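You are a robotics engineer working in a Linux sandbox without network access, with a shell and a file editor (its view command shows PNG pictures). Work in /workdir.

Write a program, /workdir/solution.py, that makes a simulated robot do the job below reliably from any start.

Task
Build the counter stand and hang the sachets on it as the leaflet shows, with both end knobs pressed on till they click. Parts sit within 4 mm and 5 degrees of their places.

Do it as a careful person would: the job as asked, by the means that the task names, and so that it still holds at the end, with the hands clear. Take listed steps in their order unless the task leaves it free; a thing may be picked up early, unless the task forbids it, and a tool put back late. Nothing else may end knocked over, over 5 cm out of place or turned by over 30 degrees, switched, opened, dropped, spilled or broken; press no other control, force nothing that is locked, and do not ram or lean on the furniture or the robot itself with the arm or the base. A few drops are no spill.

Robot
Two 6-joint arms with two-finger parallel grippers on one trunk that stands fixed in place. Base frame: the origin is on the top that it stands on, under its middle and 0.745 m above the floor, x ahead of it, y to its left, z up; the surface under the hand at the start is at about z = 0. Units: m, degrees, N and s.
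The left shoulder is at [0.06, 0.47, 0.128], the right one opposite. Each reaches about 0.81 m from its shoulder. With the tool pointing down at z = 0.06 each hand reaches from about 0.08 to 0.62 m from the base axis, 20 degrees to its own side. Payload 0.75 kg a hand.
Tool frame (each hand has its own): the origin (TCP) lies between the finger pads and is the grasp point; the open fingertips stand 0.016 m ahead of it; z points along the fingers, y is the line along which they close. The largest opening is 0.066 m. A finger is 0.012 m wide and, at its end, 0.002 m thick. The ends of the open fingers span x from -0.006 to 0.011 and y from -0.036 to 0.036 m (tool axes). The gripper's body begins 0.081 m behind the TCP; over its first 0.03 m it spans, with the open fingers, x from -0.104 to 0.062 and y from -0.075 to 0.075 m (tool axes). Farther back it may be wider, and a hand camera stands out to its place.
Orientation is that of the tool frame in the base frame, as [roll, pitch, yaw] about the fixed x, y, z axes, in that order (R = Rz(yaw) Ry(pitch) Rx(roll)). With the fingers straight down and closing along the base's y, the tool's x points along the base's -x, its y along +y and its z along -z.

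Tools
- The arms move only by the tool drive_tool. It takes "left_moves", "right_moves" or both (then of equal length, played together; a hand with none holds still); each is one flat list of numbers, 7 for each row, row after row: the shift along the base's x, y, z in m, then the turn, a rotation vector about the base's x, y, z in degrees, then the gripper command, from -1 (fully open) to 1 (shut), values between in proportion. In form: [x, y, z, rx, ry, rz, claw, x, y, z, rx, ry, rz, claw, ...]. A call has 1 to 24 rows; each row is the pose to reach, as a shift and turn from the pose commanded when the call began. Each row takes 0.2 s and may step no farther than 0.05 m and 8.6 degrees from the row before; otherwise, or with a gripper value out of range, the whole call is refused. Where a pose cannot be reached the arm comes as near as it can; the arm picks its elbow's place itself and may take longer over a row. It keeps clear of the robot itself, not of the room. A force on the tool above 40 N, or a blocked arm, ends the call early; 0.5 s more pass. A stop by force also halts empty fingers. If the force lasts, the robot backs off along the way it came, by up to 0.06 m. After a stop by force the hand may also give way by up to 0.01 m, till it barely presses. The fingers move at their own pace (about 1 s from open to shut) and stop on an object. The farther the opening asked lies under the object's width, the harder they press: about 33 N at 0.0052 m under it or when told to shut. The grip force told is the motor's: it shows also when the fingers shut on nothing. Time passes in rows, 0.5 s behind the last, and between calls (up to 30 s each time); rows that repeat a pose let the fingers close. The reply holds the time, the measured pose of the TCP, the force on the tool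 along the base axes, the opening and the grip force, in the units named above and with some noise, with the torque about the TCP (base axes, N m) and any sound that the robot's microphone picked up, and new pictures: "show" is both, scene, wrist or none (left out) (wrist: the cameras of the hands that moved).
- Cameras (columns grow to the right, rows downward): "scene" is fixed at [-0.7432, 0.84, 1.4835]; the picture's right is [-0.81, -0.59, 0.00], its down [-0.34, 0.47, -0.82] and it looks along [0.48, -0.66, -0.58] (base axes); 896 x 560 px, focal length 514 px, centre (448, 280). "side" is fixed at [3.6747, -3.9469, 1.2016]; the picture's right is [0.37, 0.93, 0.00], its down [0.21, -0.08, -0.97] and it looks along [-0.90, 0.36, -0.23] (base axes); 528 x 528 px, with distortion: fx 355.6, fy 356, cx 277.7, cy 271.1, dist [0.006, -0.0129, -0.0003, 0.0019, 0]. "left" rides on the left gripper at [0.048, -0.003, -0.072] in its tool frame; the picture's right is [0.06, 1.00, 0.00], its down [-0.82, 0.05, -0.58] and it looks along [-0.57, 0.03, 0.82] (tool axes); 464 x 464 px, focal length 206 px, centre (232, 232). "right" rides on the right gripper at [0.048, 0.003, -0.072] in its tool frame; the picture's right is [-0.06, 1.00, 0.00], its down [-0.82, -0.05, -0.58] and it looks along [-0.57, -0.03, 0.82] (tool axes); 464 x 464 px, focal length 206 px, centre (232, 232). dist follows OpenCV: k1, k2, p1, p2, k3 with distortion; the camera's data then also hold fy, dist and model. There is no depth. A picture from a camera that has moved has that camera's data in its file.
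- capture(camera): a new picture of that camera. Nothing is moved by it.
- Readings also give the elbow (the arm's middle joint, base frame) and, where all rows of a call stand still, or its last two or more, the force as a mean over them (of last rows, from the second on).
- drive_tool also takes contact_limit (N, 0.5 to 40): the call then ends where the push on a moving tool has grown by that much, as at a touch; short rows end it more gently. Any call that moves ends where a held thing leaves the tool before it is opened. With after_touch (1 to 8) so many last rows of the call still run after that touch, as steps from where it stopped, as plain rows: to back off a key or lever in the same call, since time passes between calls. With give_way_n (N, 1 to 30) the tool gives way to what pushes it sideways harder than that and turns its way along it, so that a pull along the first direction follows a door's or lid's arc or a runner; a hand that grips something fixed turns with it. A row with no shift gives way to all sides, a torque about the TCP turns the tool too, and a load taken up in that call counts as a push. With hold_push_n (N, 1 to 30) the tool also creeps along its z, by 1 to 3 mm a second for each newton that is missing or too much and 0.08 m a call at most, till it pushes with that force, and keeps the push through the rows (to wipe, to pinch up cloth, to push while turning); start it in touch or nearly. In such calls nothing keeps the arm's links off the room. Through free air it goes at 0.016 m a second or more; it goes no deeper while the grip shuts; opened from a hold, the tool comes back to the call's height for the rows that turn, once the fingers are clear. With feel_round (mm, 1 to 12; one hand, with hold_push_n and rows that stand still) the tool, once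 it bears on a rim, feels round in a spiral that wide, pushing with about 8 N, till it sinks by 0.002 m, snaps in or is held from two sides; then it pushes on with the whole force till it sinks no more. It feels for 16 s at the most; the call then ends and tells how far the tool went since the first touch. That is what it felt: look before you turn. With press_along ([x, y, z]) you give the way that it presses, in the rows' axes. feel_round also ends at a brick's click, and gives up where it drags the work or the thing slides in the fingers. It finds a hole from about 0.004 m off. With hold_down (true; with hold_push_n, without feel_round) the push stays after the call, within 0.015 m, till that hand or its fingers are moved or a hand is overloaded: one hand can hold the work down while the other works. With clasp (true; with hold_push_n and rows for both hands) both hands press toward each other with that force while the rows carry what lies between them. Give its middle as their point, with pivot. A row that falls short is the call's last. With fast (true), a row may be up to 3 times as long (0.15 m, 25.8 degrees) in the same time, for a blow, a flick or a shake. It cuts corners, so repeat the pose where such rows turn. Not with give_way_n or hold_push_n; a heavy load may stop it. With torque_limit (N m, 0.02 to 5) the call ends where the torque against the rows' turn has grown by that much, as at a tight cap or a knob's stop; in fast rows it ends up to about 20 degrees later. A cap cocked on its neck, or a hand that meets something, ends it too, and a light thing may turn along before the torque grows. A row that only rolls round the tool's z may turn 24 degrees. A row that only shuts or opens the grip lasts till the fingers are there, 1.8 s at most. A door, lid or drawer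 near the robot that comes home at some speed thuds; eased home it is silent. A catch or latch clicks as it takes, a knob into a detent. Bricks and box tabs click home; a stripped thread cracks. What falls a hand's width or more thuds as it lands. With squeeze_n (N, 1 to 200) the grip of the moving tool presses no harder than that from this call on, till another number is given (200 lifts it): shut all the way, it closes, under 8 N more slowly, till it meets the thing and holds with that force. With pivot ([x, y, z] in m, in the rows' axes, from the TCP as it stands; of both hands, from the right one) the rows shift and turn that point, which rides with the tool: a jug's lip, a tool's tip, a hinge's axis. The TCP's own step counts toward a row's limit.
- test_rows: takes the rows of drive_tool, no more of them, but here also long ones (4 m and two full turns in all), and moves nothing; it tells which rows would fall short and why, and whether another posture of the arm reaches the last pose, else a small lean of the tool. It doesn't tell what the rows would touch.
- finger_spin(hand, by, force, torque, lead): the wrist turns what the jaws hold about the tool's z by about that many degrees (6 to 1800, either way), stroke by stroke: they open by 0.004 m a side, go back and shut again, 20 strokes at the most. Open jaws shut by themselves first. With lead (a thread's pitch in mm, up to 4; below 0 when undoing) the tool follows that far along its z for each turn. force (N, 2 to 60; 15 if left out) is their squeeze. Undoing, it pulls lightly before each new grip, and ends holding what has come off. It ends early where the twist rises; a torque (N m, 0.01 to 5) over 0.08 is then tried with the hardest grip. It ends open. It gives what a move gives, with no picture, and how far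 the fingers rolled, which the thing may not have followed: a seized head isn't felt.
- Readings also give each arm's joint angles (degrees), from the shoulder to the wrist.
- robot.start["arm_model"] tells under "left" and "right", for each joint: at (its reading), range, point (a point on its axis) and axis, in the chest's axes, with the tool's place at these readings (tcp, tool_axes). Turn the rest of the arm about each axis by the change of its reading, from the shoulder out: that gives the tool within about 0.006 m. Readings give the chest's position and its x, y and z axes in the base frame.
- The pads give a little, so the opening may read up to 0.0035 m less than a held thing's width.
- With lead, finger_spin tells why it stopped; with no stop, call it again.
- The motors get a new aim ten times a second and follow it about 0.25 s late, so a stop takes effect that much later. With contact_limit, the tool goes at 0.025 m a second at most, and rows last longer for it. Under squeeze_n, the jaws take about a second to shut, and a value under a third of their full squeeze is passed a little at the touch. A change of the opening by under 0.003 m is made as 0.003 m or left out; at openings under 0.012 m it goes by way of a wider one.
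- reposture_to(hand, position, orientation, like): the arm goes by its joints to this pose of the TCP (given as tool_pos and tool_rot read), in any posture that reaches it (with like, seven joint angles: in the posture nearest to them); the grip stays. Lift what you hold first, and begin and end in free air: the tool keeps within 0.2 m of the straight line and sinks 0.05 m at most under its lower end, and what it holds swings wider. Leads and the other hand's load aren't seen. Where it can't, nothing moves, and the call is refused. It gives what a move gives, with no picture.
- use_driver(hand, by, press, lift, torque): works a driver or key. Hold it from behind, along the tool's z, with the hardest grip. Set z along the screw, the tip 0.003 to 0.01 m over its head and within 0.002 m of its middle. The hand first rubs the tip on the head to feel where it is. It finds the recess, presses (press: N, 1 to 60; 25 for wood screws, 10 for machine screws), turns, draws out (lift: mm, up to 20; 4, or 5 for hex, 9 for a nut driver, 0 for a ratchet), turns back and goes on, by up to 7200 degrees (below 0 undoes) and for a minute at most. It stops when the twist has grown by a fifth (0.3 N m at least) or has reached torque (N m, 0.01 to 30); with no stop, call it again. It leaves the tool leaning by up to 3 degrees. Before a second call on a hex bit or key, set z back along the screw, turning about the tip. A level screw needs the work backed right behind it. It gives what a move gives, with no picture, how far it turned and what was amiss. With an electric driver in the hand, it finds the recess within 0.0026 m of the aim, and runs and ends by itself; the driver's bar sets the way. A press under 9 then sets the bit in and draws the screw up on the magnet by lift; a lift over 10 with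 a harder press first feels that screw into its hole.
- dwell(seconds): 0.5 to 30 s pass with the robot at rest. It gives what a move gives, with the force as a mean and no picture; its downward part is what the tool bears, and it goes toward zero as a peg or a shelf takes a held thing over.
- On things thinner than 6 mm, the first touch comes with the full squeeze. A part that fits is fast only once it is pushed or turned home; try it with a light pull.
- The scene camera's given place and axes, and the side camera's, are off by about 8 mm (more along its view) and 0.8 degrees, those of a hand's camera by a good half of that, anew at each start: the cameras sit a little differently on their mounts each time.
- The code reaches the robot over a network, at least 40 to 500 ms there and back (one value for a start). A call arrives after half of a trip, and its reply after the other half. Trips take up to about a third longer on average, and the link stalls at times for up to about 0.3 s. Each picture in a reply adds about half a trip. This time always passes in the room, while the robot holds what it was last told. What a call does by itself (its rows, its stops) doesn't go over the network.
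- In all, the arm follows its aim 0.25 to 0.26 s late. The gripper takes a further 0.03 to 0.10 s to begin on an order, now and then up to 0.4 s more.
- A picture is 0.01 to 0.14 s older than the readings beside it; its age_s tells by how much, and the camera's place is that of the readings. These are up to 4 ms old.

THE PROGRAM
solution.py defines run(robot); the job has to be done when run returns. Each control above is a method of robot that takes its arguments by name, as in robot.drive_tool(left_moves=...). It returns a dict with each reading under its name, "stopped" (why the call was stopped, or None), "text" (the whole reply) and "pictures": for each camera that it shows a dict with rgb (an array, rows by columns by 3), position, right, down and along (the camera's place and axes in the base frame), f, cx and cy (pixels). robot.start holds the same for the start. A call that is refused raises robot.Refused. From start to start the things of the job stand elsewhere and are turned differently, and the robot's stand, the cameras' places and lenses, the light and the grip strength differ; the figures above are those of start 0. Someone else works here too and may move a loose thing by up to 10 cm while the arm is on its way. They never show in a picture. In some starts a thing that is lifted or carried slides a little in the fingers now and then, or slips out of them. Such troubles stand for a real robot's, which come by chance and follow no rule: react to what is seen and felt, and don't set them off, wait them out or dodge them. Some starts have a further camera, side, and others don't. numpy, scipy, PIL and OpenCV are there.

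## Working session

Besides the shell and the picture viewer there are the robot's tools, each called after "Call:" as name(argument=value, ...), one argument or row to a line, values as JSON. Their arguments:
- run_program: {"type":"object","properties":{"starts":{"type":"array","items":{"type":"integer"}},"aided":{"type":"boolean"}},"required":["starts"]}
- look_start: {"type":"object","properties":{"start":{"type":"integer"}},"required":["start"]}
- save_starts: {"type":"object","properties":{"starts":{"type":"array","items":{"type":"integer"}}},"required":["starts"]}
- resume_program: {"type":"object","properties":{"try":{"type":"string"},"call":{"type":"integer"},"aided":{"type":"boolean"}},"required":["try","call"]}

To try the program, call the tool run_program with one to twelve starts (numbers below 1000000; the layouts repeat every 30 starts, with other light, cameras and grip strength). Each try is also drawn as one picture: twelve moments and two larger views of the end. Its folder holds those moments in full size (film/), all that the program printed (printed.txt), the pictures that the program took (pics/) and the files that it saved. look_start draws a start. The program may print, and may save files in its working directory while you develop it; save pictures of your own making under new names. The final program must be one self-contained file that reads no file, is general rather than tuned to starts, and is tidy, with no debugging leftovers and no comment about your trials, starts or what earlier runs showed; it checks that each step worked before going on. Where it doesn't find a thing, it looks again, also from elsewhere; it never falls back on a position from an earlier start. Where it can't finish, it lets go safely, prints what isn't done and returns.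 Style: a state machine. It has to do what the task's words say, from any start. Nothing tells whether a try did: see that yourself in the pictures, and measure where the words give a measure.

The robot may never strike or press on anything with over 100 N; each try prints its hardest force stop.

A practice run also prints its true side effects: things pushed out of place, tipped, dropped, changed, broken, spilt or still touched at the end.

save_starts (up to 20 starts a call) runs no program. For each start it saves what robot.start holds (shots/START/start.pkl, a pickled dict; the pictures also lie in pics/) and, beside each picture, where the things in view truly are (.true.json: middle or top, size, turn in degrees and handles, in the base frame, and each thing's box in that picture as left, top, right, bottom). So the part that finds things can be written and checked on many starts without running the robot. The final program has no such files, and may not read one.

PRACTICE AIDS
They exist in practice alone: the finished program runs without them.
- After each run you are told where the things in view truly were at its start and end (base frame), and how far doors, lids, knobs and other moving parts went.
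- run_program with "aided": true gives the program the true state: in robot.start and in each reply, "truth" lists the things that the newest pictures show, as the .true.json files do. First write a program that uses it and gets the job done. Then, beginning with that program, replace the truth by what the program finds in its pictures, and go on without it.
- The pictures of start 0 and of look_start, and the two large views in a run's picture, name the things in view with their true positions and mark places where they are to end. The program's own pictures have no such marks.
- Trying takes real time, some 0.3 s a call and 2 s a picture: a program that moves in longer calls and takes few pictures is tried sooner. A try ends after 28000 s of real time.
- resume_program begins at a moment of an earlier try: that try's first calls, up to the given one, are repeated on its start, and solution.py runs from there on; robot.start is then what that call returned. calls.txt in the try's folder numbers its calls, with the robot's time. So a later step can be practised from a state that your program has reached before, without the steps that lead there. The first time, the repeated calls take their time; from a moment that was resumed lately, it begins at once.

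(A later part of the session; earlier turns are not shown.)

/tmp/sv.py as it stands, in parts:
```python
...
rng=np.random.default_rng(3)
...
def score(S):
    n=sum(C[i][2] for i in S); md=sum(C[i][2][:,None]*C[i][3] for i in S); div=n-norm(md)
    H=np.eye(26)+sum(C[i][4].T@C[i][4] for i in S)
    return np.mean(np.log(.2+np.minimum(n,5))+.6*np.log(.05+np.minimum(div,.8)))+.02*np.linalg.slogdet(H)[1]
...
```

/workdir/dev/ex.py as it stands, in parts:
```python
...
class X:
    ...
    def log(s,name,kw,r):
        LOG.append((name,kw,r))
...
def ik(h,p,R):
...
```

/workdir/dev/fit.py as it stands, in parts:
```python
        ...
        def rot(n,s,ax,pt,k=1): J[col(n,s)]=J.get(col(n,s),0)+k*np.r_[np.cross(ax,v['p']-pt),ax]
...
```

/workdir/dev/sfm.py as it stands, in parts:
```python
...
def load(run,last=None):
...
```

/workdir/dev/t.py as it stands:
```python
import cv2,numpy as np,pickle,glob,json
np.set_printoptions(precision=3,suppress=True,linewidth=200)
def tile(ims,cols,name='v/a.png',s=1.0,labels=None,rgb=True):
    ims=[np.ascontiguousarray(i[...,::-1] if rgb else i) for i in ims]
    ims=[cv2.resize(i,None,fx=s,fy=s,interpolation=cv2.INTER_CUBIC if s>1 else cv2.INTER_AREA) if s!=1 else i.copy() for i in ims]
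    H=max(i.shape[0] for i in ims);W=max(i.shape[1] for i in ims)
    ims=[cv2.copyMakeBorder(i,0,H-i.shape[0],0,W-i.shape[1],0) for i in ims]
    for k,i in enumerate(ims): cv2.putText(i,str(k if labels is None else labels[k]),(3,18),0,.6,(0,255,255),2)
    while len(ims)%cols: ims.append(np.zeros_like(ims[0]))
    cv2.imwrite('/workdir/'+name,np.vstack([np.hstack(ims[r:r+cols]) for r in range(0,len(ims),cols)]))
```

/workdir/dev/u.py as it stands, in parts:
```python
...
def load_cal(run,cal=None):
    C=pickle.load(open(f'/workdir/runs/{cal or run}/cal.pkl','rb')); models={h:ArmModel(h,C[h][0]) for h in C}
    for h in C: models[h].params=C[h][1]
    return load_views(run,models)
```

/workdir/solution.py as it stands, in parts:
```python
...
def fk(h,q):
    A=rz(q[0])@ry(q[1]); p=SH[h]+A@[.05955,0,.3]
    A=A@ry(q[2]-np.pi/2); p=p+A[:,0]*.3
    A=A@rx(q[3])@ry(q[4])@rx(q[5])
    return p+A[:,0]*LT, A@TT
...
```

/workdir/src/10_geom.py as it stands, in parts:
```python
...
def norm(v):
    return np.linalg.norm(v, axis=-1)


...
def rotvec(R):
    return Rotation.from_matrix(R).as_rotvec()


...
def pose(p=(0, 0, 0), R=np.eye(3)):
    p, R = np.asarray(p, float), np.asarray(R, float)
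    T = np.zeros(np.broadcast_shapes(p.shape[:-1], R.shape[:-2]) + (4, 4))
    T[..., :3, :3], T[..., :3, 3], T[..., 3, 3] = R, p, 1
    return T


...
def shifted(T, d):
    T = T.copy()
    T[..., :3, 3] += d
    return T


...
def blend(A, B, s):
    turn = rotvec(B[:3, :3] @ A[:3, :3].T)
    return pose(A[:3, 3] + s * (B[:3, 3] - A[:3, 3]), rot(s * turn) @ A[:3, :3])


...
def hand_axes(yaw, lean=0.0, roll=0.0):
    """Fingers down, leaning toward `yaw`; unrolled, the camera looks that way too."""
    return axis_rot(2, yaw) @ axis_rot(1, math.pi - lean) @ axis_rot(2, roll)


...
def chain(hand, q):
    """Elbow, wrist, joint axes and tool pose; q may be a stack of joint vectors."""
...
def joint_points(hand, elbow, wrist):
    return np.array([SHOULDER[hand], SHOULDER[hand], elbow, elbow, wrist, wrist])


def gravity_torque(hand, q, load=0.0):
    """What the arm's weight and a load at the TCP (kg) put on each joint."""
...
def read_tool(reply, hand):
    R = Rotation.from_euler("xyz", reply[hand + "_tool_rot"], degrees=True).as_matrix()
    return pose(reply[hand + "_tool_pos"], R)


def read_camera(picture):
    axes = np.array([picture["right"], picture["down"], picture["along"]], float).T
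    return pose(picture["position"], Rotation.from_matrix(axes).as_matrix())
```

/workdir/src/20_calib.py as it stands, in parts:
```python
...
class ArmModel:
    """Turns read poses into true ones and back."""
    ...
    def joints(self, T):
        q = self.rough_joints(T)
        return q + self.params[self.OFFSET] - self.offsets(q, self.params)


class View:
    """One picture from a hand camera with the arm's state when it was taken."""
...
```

View /workdir/start0/pics/000_scene.png

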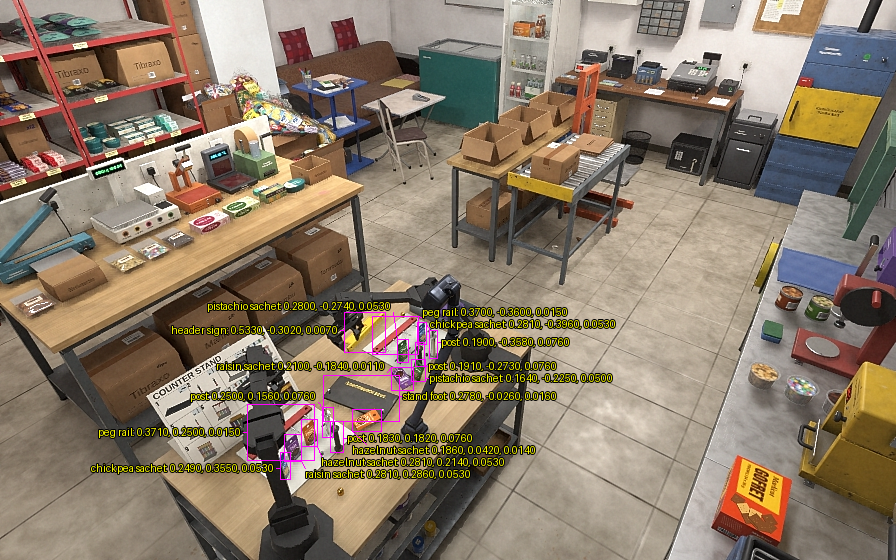

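View /workdir/start0/pics/000_right.png

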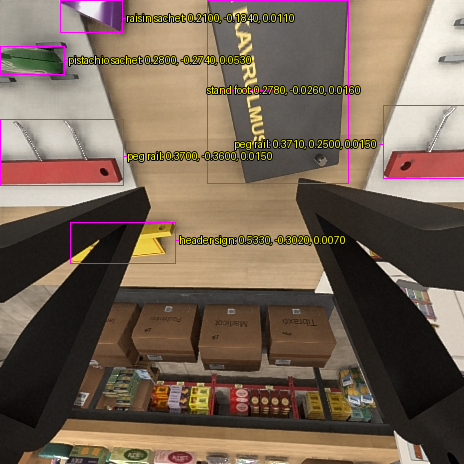

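```bash
cd /workdir; cat > /tmp/a.py <<'E'
exec(open('/workdir/dev/u.py').read())
m,V=load_cal('007_start17')
print(len(V))
tile([v.rgb for v in V[:12]],4,'v/a.png',0.85)
tile([v.rgb for v in V[12:]],4,'v/b.png',0.85)
E
python /tmp/a.py
```

```text
22
```

View /workdir/v/a.png

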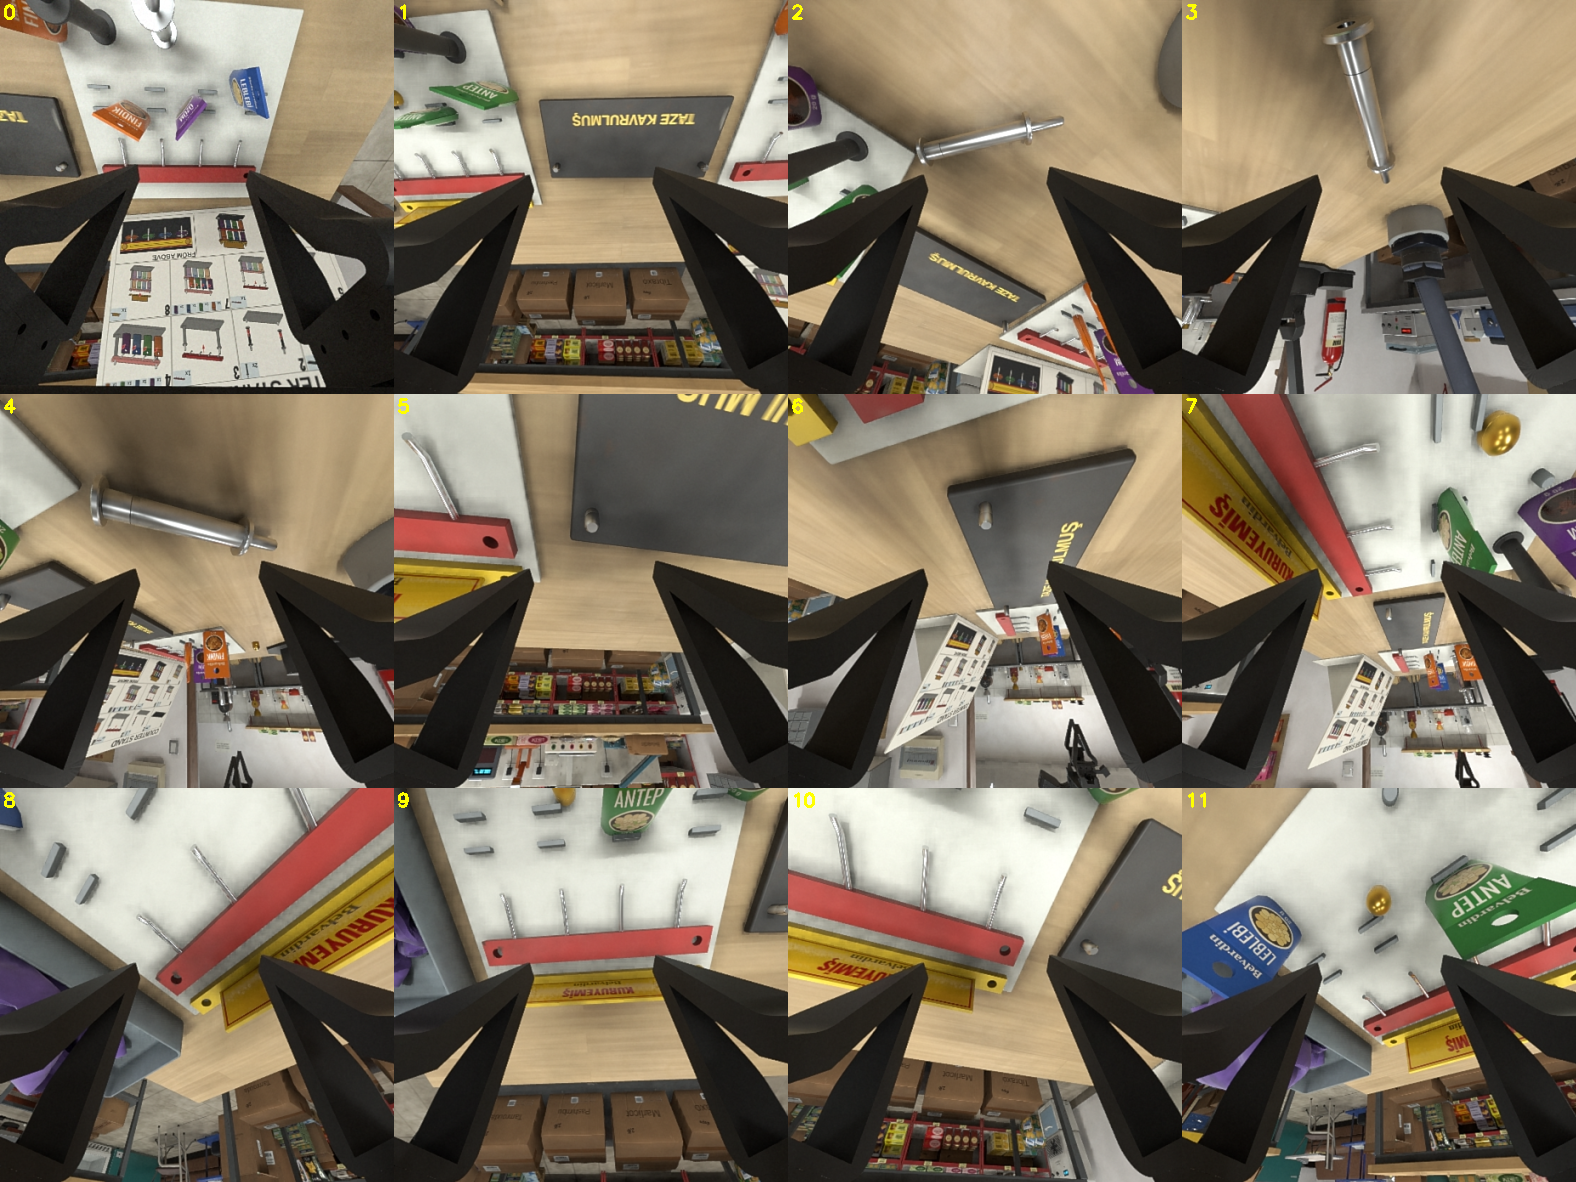

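View /workdir/v/b.png

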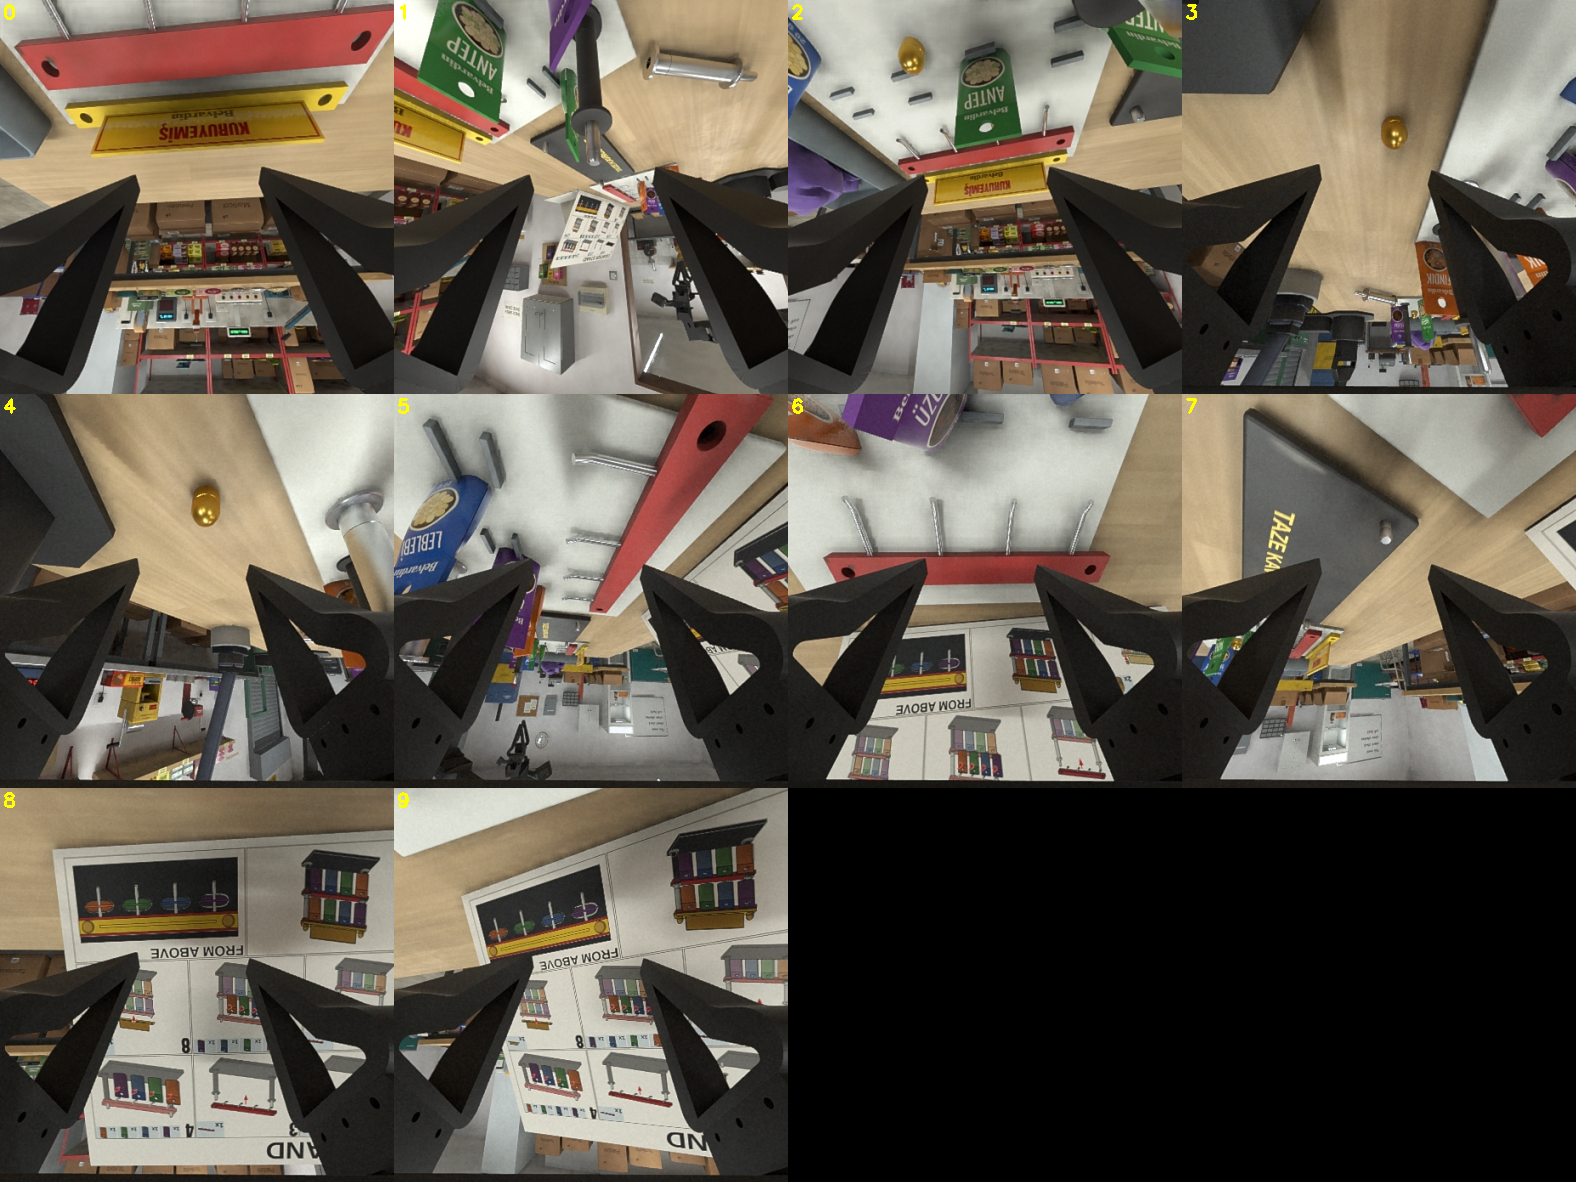

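```bash
cd /workdir; cat > /tmp/a.py <<'E'
exec(open('/workdir/dev/u.py').read())
L=pickle.load(open('runs/007_start17/log.pkl','rb'))
C={};D={h:[] for h in HANDS}
for n,k,r in L:
    if n=='reposture_to': C[k['hand']]=pose(k['position'],Rotation.from_euler('xyz',k['orientation'],degrees=True).as_matrix())
    if n=='drive_tool':
        for h in HANDS:
            if h+'_moves' in k and h in C:
                m=np.array(k[h+'_moves'][-7:]); C[h]=pose(C[h][:3,3]+m[:3],rot(m[3:6]*DEG)@C[h][:3,:3])
                q=ik(h,read_tool(r,h)); c=ik(h,C[h]); e,w,ax,T=chain(h,q); P=joint_points(h,e,w)
                F=np.array(r[h+'_contact_force']);M=np.array(r[h+'_moment'])
                tau=np.cross(ax,T[:3,3]-P)@F+ax@M
                D[h].append(np.r_[(q-c)/DEG,tau,gravity_torque(h,q)])
print(L[5][2]['text'])
for h in HANDS:
    d=np.array(D[h]); print(h,len(d))
    for j in range(6):
        A=np.c_[d[:,6+j],d[:,12+j],np.ones(len(d))]; x=np.linalg.lstsq(A,d[:,j],rcond=None)[0]; print(j,x,'res',np.std(A@x-d[:,j]).round(3),'raw',np.std(d[:,j]).round(3))
ims=[cv2.imread(f'shots/{s}/pics/000_right.png')[:260] for s in range(40)]
tile(ims,8,'v/a.png',0.42,rgb=False)
E
python /tmp/a.py
```

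```text
time: 9.1
left_tool_pos: [0.3058, 0.1709, 0.2252]
left_tool_rot: [-179.2, 11.0, 150.3]
left_contact_force: [-0.1, -0.3, -0.4]
left_moment: [-0.01, -0.02, 0.01]
left_width: 0.0659
left_grasp_force: 0.1
left_joint angles: [52.4, -1.7, 0.0, 93.3, -3.6, 78.0, 23.0]
left_elbow: [0.091, 0.4302, 0.43]
right_tool_pos: [0.2723, -0.3015, 0.2079]
right_tool_rot: [179.4, 29.8, -159.8]
right_contact_force: [0.1, 0.2, -0.5]
right_moment: [0.05, -0.05, 0.01]
right_width: 0.0659
right_grasp_force: 0.1
right_joint angles: [47.8, -34.3, 0.0, 129.7, -15.0, 58.4, 32.3]
right_elbow: [-0.0211, -0.559, 0.4089]
left joints allow a turn about the tool's z of: [190.0, -150.0]
right joints allow a turn about the tool's z of: [140.0, -200.0]
chest position: [0.0001, -0.0001, 0.1279]
chest axes: [[1.0, 0.0, 0.0], [0.0, 1.0, 0.0], [0.0, 0.0, 1.0]]
head pan, tilt: [0.0, 54.9]
left 91
0 [-0.014  0.     0.025] res 0.167 raw 0.167
1 [0.543 0.124 0.105] res 0.371 raw 0.445
2 [ 0.446  0.486 -0.955] res 0.256 raw 0.384
3 [0.154 0.31  0.015] res 0.144 raw 0.15
4 [-0.053  0.125  0.01 ] res 0.222 raw 0.223
5 [1.055 0.721 0.013] res 0.246 raw 0.247
right 117
0 [0.066 0.    0.077] res 0.227 raw 0.227
1 [0.706 0.131 0.103] res 0.342 raw 0.475
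2 [ 0.47   0.237 -0.273] res 0.227 raw 0.347
3 [-0.024  0.573 -0.062] res 0.216 raw 0.231
4 [-0.122  0.891 -0.106] res 0.226 raw 0.248
5 [-0.498 14.949  0.081] res 0.299 raw 0.301
```

View /workdir/v/a.png

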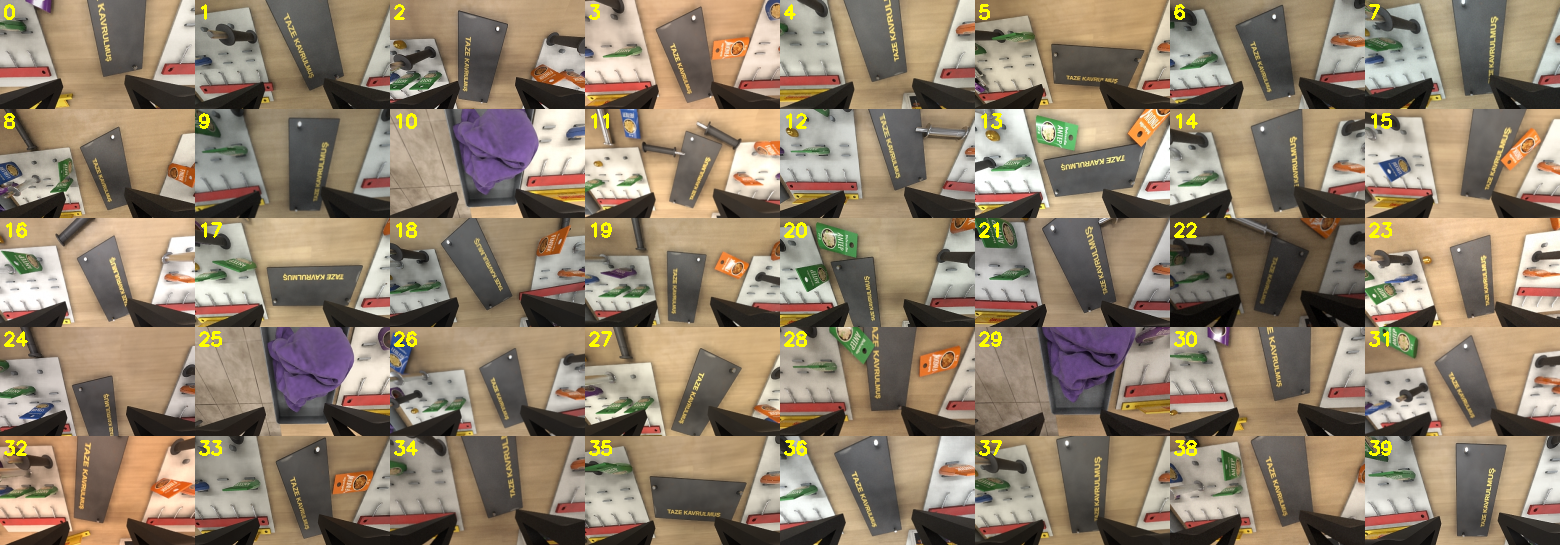

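```bash
cd /workdir; ls /tmp/*.py; cat /tmp/sv.py
```

```text
/tmp/a.py
/tmp/sv.py
exec(open('/workdir/dev/u.py').read())
m,V=load_cal('007_start17'); M=m['left']; M.params=M.params*0
rng=np.random.default_rng(3)
G=np.array([(x,y,z) for x in np.arange(.08,.6,.03) for y in np.arange(-.06,.68,.03) for z in (0.01,.09) if np.hypot(x-.06,y-.47)>.1 and np.hypot(x-.06,y-.47)<.62])
C=[]
while len(C)<2500:
    c=(round(rng.uniform(.18,.36),2),round(rng.uniform(.17,.55),2),round(rng.uniform(.21,.32),2),round(rng.uniform(-170,130)/10)*10,round(rng.uniform(-15,35)/5)*5,round(rng.choice([0,0,rng.uniform(-90,90)])/10)*10)
    T=pose(c[:3],hand_axes(c[3]*DEG,c[4]*DEG,c[5]*DEG)); q=ik('left',T); d=q/DEG
    if not(-70<d[1]<50 and 35<d[2]<150 and abs(d[3])<50 and 40<d[4]<112 and abs(d[5])<140) or np.hypot(c[0]-.06,c[1]-.47)<.2: continue
    corners=apply(T,[(x,y,z) for x in(-.11,.065) for y in(-.075,.075) for z in(-.08,-.16)])
    if corners[:,1].min()<.06 or corners[:,0].max()>.47: continue
    v=View(M,dict(rgb=V[0].rgb,f=205.6,cx=232,cy=232,position=(T@M.mount())[:3,3],right=(T@M.mount())[:3,0],down=(T@M.mount())[:3,1],along=(T@M.mount())[:3,2]),.066)
    px,z=v.project(G); ok=v.inside(px,z,12)&((px[:,1]<190+.25*np.maximum(np.abs(px[:,0]-232)-75,0))|(np.abs(px[:,0]-232)<55))
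    dirs=unit(v.eye-G); ok&=dirs[:,2]>.5
    J=camera_jacobian(v)/np.r_[[.0004]*3,[.0006]*3][:,None]*ArmModel.SIGMA
    C.append((c,q,ok*np.minimum(1,(.3/z))**1.0,dirs,np.hstack([J,np.vstack([np.hstack([np.eye(3),-skew(v.eye)])/.0004,np.hstack([np.zeros((3,3)),np.eye(3)])/.0006])*0])))
def score(S):
    n=sum(C[i][2] for i in S); md=sum(C[i][2][:,None]*C[i][3] for i in S); div=n-norm(md)
    H=np.eye(26)+sum(C[i][4].T@C[i][4] for i in S)
    return np.mean(np.log(.2+np.minimum(n,5))+.6*np.log(.05+np.minimum(div,.8)))+.02*np.linalg.slogdet(H)[1]
S=list(rng.choice(len(C),12))
for rep in range(2):
    for k in range(12): S[k]=max(range(len(C)),key=lambda i:score(S[:k]+[i]+S[k+1:]))
n=sum(C[i][2]>0 for i in S); print(np.percentile(n,[0,2,10,50]),G[n<2])
Q=np.array([C[i][1] for i in S]); D=np.abs(Q[:,None]-Q[None]).max(2); q0=ik('left',pose((.33,.22,.24),hand_axes(0))); d0=np.abs(Q-q0).max(1)
o=list(range(12)); L=lambda o:d0[o[0]]+sum(D[a,b] for a,b in zip(o,o[1:]))
for it in range(20000):
    a,b=sorted(rng.choice(13,2)); p=o[:a]+o[a:b][::-1]+o[b:]
    if L(p)<L(o)+.3*rng.random()*(1-it/15000): o=p
print(L(o)/DEG); print([tuple(float(x) if k<3 else int(x) for k,x in enumerate(C[S[i]][0])) for i in o]); print(np.round(Q[o]/DEG))
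```

```bash
cd /workdir; ls runs/007_start17 runs/007_start17/pics | head -30; cat runs/007_start17/calls.txt | tail -5; cat runs/007_start17/pics/$(ls runs/007_start17/pics | grep json | tail -1); df -h /workdir /tmp; du -sh runs/*; cat > /tmp/a.py <<'E'
exec(open('/workdir/dev/u.py').read())
L=pickle.load(open('runs/007_start17/log.pkl','rb'))
r=[r for n,k,r in L if r.get('pictures')][-1]
print({k:(v if k not in('pictures','text') else '..') for k,v in r.items()}); p=r['pictures']['left']; print({k:v for k,v in p.items() if k!='rgb'})
f=sorted(glob.glob('runs/007_start17/pics/*left.png'))[-1]; print(f,np.abs(cv2.imread(f)[...,::-1].astype(int)-p['rgb']).max())
E
python /tmp/a.py
```

```text
runs/007_start17:
cal.pkl
calls.txt
film
film.png
log.pkl
pics
printed.txt
solution.py

runs/007_start17/pics:
000_left.json
000_left.png
000_right.json
000_right.png
000_scene.json
000_scene.png
000_side.json
000_side.png
091_right.json
091_right.png
099_right.json
099_right.png
105_right.json
105_right.png
111_right.json
111_right.png
118_right.json
118_right.png
124_right.json
166 332.8 s drive_tool
167 334.6 s drive_tool
168 335.6 s dwell
169 336.4 s drive_tool
170 340.8 s drive_tool
{"position": [0.4438, 0.3292, 0.1631], "right": [0.211, 0.9767, -0.0386], "down": [0.3172, -0.0312, 0.9478], "along": [0.9246, -0.2123, -0.3164], "f": 205.6, "cx": 232.0, "cy": 232.0, "age_s": 0.031}Filesystem      Size  Used Avail Use% Mounted on
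/dev/vda        252G  2.0G   80G   3% /
/dev/vda        252G  2.0G   80G   3% /
1.9M	runs/002_start1
19M	runs/004_start17
148M	runs/005_start17
146M	runs/005_start21
12M	runs/006_start1
11M	runs/006_start17
30M	runs/007_start17
{'stopped': None, 'text': '..', 'time': 336.4, 'left_tool_pos': [0.5235, 0.3113, 0.1332], 'left_tool_rot': [-179.7, 36.4, 165.2], 'left_contact_force': [0.8, 0.7, 1.9], 'left_mean force': [0.42, 0.08, 1.66], 'left_moment': [0.01, 0.09, 0.02], 'left_width': 0.0659, 'left_grasp_force': 0.1, 'left_joint angles': [20.1, 7.5, 0.0, 106.9, -5.8, 29.4, 9.3], 'left_elbow': [0.152, 0.436, 0.4179], 'right_tool_pos': [0.3011, -0.299, 0.2784], 'right_tool_rot': [-179.9, -0.4, 179.9], 'right_contact_force': [0.8, -0.5, -0.8], 'right_mean force': [-0.29, -0.12, -0.07], 'right_moment': [-0.03, -0.02, 0.02], 'right_width': 0.0659, 'right_grasp_force': 0.0, 'right_joint angles': [35.2, -11.2, 0.0, 92.7, 0.2, 98.9, 35.3], 'right_elbow': [0.0601, -0.4701, 0.4343], "left joints allow a turn about the tool's z of": [180.0, -160.0], 'chest position': [0.0001, -0.0001, 0.1279], 'chest axes': [[1.0, 0.0, 0.0], [0.0, 1.0, 0.0], [0.0, 0.0, 1.0]], 'head pan, tilt': [0.0, 54.9], 'pictures': '..'}
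{'position': array([0.444, 0.329, 0.163]), 'right': array([ 0.211,  0.977, -0.039]), 'down': array([ 0.317, -0.031,  0.948]), 'along': array([ 0.925, -0.212, -0.316]), 'f': 205.6, 'cx': 232.0, 'cy': 232.0, 'age_s': 0.031}
runs/007_start17/pics/207_left.png 0
```

```bash
cd /workdir; cat > src/30_motion.py <<'E'
# ----------------------------------------------------------------------------
# Motion.  Paths are rows of read joints.  The joints sag and stick, so the
# commands lead the path by what gravity and friction will take away.
# ----------------------------------------------------------------------------
class Trouble(Exception):
    """A step did not come off; the state machine looks again and goes on from what it sees."""


ROW_SHIFT, ROW_TURN, ROWS_PER_CALL = 0.05, 8.6 * DEG, 24
WIDEST = 0.066
FAST, STEADY, SLOW, CREEP = 0.04, 0.025, 0.01, 0.003      # metres a row
SHAKE = (2.5, -2.5, 2.2, -2.0, 1.7, -1.4, 1.0, -0.5, 0.0)   # in frictions; frees stuck joints


def claw_for(width):
    return float(np.clip(1 - 2 * width / WIDEST, -1, 1))


def divided(path, step=1.5 * DEG):
    """The same joint path with points no farther apart than `step`."""
    path = np.asarray(path, float)
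    parts = [np.linspace(a, b, int(np.abs(b - a).max() / step) + 2)[1:] for a, b in zip(path, path[1:])]
    return np.vstack([path[:1]] + parts)


def strides(hand, path):
    """The tool's shift and turn from each point of a joint path to the next."""
    T = fk(hand, np.asarray(path))
    cos = (np.sum(T[1:, :3, :3] * T[:-1, :3, :3], (1, 2)) - 1) / 2
    return norm(np.diff(T[:, :3, 3], axis=0)), np.arccos(np.clip(cos, -1, 1))


def paced(paths, speed):
    """Joint paths cut into equally many rows that start and end gently."""
    paths = {hand: divided(path) for hand, path in paths.items()}
    effort = {}
    for hand, path in paths.items():
        shift, turn = strides(hand, path)
        swing_ = np.maximum(turn, 0.7 * np.abs(np.diff(path, axis=0)).max(1))
        effort[hand] = np.r_[0, np.cumsum(np.maximum(shift / speed, swing_ / min(7 * DEG, 5 * speed)) + 1e-9)]
    rows = np.arange(math.ceil(max(e[-1] for e in effort.values()) + (1.2 if speed > SLOW else 0))) + 0.5
    share = np.cumsum(np.minimum(np.minimum(rows, rows[::-1]) + 0.3, 1.8 if speed > SLOW else 0.5))
    return {hand: np.column_stack([np.interp(share / share[-1] * effort[hand][-1], effort[hand], joint)
                                   for joint in path.T]) for hand, path in paths.items()}


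class Arm:
    """One arm: its model, its latest readings and what it was last told."""
    SAG = np.array([0, 0.19, 0.15, 0.3, 0.3, 0.3]) * DEG          # per N m
    FRICTION = np.array([0.25, 0.55, 0.55, 0.3, 0.3, 0.35]) * DEG

    def __init__(self, hand, start):
        self.hand = hand
        self.model = ArmModel(hand, inv(read_tool(start, hand)) @ read_camera(start["pictures"][hand]))
        self.claw, self.load = -1.0, 0.0
        self.read(start)
        self.command = self.balanced(self.q)

    def read(self, reply):
        self.q = ik(self.hand, read_tool(reply, self.hand))
        self.width = reply[self.hand + "_width"]

    @property
    def tool(self):
        return self.model.tool(self.q)

    def balanced(self, q):
        """The command under which a joint without friction would rest at q."""
        return q - self.SAG * gravity_torque(self.hand, q, self.load)

    def commands(self, rows, ending):
        """Commands for path rows; `ending` gives the lead of the closing rows, in frictions."""
        way, reached, commands = np.zeros(6), self.q, []
        for q in rows:
            moves = np.abs(q - reached) > 0.04 * DEG
            way, reached = np.where(moves, np.sign(q - reached), way), np.where(moves, q, reached)
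            commands.append(self.balanced(q) + way * self.FRICTION)
        if ending is SHAKE:
            way = np.where(way == 0, 1, way)
        self.way = way
        return np.array(commands + [self.balanced(rows[-1]) + lead * way * self.FRICTION for lead in ending])

    def line(self, goal, start=None):
        """Joint path along a straight line to a true tool pose."""
        start = self.tool if start is None else start
        distance, turn = gap(start, goal)
        steps = np.linspace(0, 1, int(max(distance / 0.01, turn / (3 * DEG))) + 2)
        path = np.array([self.model.joints(blend(start, goal, s)) for s in steps])
        if not np.isfinite(path).all():
            raise Trouble("a move of the %s hand is out of reach" % self.hand)
        return path


class Rig:
    """The robot's controls, with both arms' state kept up to date."""
    HOLD = (1, 1, 0)

    def __init__(self, robot):
        self.robot = robot
        self.arms = {hand: Arm(hand, robot.start) for hand in HANDS}
        self.reply = robot.start

    def call(self, name, **arguments):
        try:
            self.reply = getattr(self.robot, name)(**arguments)
        except self.robot.Refused as refusal:
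            raise Trouble("%s was refused: %s" % (name, refusal))
        for hand, arm in self.arms.items():
            if hand + "_tool_pos" in self.reply:
                arm.read(self.reply)
        return self.reply

    def play(self, commands, **options):
        """Sends equally long joint commands as rows, in as many calls as they need."""
        commands = {hand: np.vstack([self.arms[hand].command, c]) for hand, c in commands.items()}
        pieces = np.max([np.maximum(shift / ROW_SHIFT, turn / ROW_TURN) for shift, turn in
                         (strides(hand, c) for hand, c in commands.items())], 0) // 0.97 + 1
        at = np.concatenate([i + np.arange(1, n + 1) / n for i, n in enumerate(pieces)])
        calls = np.array_split(at, math.ceil(len(at) / ROWS_PER_CALL))
        for part in calls:
            moves = {}
            for hand, c in commands.items():
                arm = self.arms[hand]
                rows = np.column_stack([np.interp(part, np.arange(len(c)), joint) for joint in c.T])
                begin, poses = fk(hand, arm.command), fk(hand, rows)
                turns = rotvec(poses[:, :3, :3] @ begin[:3, :3].T) / DEG
                moves[hand + "_moves"] = np.column_stack(
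                    [poses[:, :3, 3] - begin[:3, 3], turns, np.full(len(rows), arm.claw)]).ravel().tolist()
                arm.command = rows[-1]
            reply = self.call("drive_tool", **moves, **options)
            if reply["stopped"]:
                for hand in commands:
                    self.arms[hand].command = self.arms[hand].balanced(self.arms[hand].q)
                raise Trouble("the move was stopped: %s" % reply["stopped"])
        return reply

    def follow(self, paths, speed=FAST, ending=HOLD, **options):
        rows = paced({hand: np.vstack([self.arms[hand].q, path]) for hand, path in paths.items()}, speed)
        return self.play({hand: self.arms[hand].commands(r, ending) for hand, r in rows.items()}, **options)

    def synchronise(self, hand):
        """Commands the present pose outright, so that what the arm was last told is known."""
        arm = self.arms[hand]
        command = arm.balanced(arm.q)
        T = fk(hand, command)
        self.call("reposture_to", hand=hand, position=T[:3, 3].tolist(),
                  orientation=Rotation.from_matrix(T[:3, :3]).as_euler("xyz", degrees=True).tolist())
        arm.command = command

    def look(self, hand):
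        picture = self.call("capture", camera=hand)["pictures"][hand]
        return View(self.arms[hand].model, picture, self.arms[hand].width)
E
cat > dev/rec.py <<'E'
# dev only: records all calls (without pixels) so that a run can be replayed offline
import pickle as _pk, time as _tm, zlib as _zl
class Recorder:
    def __init__(s, robot):
        s._r=robot; s.Refused=robot.Refused; s.start=robot.start; s._f=open('rec.pkl','wb'); s._put('start',{},robot.start)
    def _put(s,n,k,r):
        r=dict(r)
        if r.get('pictures'): r['pictures']={c:{**p,'rgb':_zl.crc32(np.ascontiguousarray(p['rgb']).tobytes())} for c,p in r['pictures'].items()}
        _pk.dump((n,k,r),s._f); s._f.flush()
    def note(s,n,**k): _pk.dump(('note',n,k),s._f); s._f.flush()
    def __getattr__(s,n):
        def f(**k):
            r=getattr(s._r,n)(**k); s._put(n,k,r); return r
        return f
E
cat > dev/build.sh <<'E'
#!/bin/sh
# sh dev/build.sh [exp.py] : src (+ recorder + experiment) -> solution.py
cd /workdir
if [ -n "$1" ]; then
  { echo "import os"; echo "os.environ['OPENBLAS_NUM_THREADS']='1'"; for f in src/*.py dev/rec.py $1; do cat $f; echo; echo; done; } > solution.py
else
  python - <<'P'
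import glob
open('solution.py','w').write('\n\n\n'.join(open(f).read().strip('\n') for f in sorted(glob.glob('src/*.py')))+'\n')
P
fi
python -m py_compile solution.py && wc -l solution.py
E
cat > /tmp/sv2.py <<'E'
src=open('/tmp/sv.py').read()
src=src.replace("S=list(rng.choice(len(C),12))","S=list(rng.choice(len(C),12))").replace("def score(S):\n","def score(S):\n    if len(set(S))<len(S): return -9\n")
src=src.replace("+.02*np.linalg","+.035*np.linalg").replace("rng.uniform(.21,.32)","rng.uniform(.22,.3)").replace("rng.uniform(-15,35)","rng.uniform(-15,45)").replace("rng.uniform(.18,.36)","rng.uniform(.18,.38)").replace("rng.uniform(.17,.55)","rng.uniform(.13,.55)").replace("and 40<d[4]<112","and 30<d[4]<112").replace("abs(d[3])<50","abs(d[3])<60")
exec(src)
E
time python /tmp/sv2.py
```

```text
[0. 1. 3. 6.] [[ 0.08 -0.06  0.01]
 [ 0.08 -0.06  0.09]
 [ 0.08 -0.03  0.09]
 [ 0.08  0.    0.09]
 [ 0.08  0.03  0.09]
 [ 0.08  0.06  0.09]
 [ 0.08  0.09  0.09]
 [ 0.08  0.66  0.09]
 [ 0.11 -0.06  0.01]
 [ 0.11 -0.06  0.09]
 [ 0.11 -0.03  0.09]
 [ 0.11  0.66  0.09]
 [ 0.14 -0.06  0.09]
 [ 0.14 -0.03  0.09]
 [ 0.35  0.66  0.09]
 [ 0.38  0.66  0.09]
 [ 0.41  0.66  0.09]
 [ 0.44  0.66  0.09]
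 [ 0.5   0.66  0.09]
 [ 0.53  0.66  0.09]
 [ 0.56  0.66  0.09]
 [ 0.59  0.6   0.09]
 [ 0.59  0.63  0.09]
 [ 0.59  0.66  0.09]]
499.74474217972937
[(0.19, 0.14, 0.28, -70, 10, -90), (0.37, 0.19, 0.29, 80, 5, 0), (0.37, 0.14, 0.3, 80, -15, 0), (0.19, 0.27, 0.29, 30, 30, 0), (0.25, 0.34, 0.29, 60, 35, 0), (0.29, 0.49, 0.27, -10, 45, -70), (0.23, 0.19, 0.27, -80, 35, 0), (0.37, 0.24, 0.27, -110, -15, 0), (0.26, 0.55, 0.28, -110, -15, 0), (0.35, 0.55, 0.3, -30, 0, 70), (0.36, 0.49, 0.29, -90, 30, 20), (0.27, 0.55, 0.3, -60, 30, 0)]
[[ -68.   -7.   88.   -0.   88.  -88.]
 [ -44.   16.   56.    4.  110. -123.]
 [ -41.   16.   56.  -13.  100. -124.]
 [ -80.  -20.  103.   29.  105. -105.]
 [ -60.  -18.  104.   32.  110. -113.]
 [  26.  -51.  132.  -28.   63.  -29.]
 [ -48.  -25.  114.  -20.   62.   37.]
 [ -44.    9.   71.   14.  105.   69.]
 [  10.  -32.  111.   13.   94.  121.]
 [  15.  -10.   87.   -0.  103.  115.]
 [  22.   -7.   91.  -29.  106.  126.]
 [  46.  -24.  105.  -30.  106.  100.]]
real	0m19.650s
user	0m19.453s
sys	0m0.148s
```

```bash
cd /workdir; cat > dev/e_survey.py <<'E'
SURVEY = ((0.19, 0.14, 0.28, -70, 10, -90), (0.37, 0.19, 0.29, 80, 5, 0), (0.37, 0.14, 0.3, 80, -15, 0), (0.19, 0.27, 0.29, 30, 30, 0), (0.25, 0.34, 0.29, 60, 35, 0), (0.29, 0.49, 0.27, -10, 45, -70), (0.23, 0.19, 0.27, -80, 35, 0), (0.37, 0.24, 0.27, -110, -15, 0), (0.26, 0.55, 0.28, -110, -15, 0), (0.35, 0.55, 0.3, -30, 0, 70), (0.36, 0.49, 0.29, -90, 30, 20), (0.27, 0.55, 0.3, -60, 30, 0))
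def run(robot):
    import time
    t0=time.time()
    robot=Recorder(robot); rig=Rig(robot)
    rig.follow({h:a.line(shifted(a.tool,(0,0,max(.28-a.tool[2,3],0)))) for h,a in rig.arms.items()})
    for h in HANDS: rig.synchronise(h)
    for x,y,z,yaw,lean,roll in SURVEY:
        Q={h:ik(h,pose((x,s*y,z),hand_axes(s*yaw*DEG,lean*DEG,s*roll*DEG))) for h,s in zip(HANDS,(1,-1))}
        r=rig.follow({h:[q] for h,q in Q.items()},ending=(1,1,1,0),show='wrist')
        robot.note('err',**{h:(Q[h],a.q,a.way) for h,a in rig.arms.items()})
    print(r['time'],round(t0%10000),round(time.time()%10000))
E
sh dev/build.sh dev/e_survey.py
```

```text
605 solution.py
```

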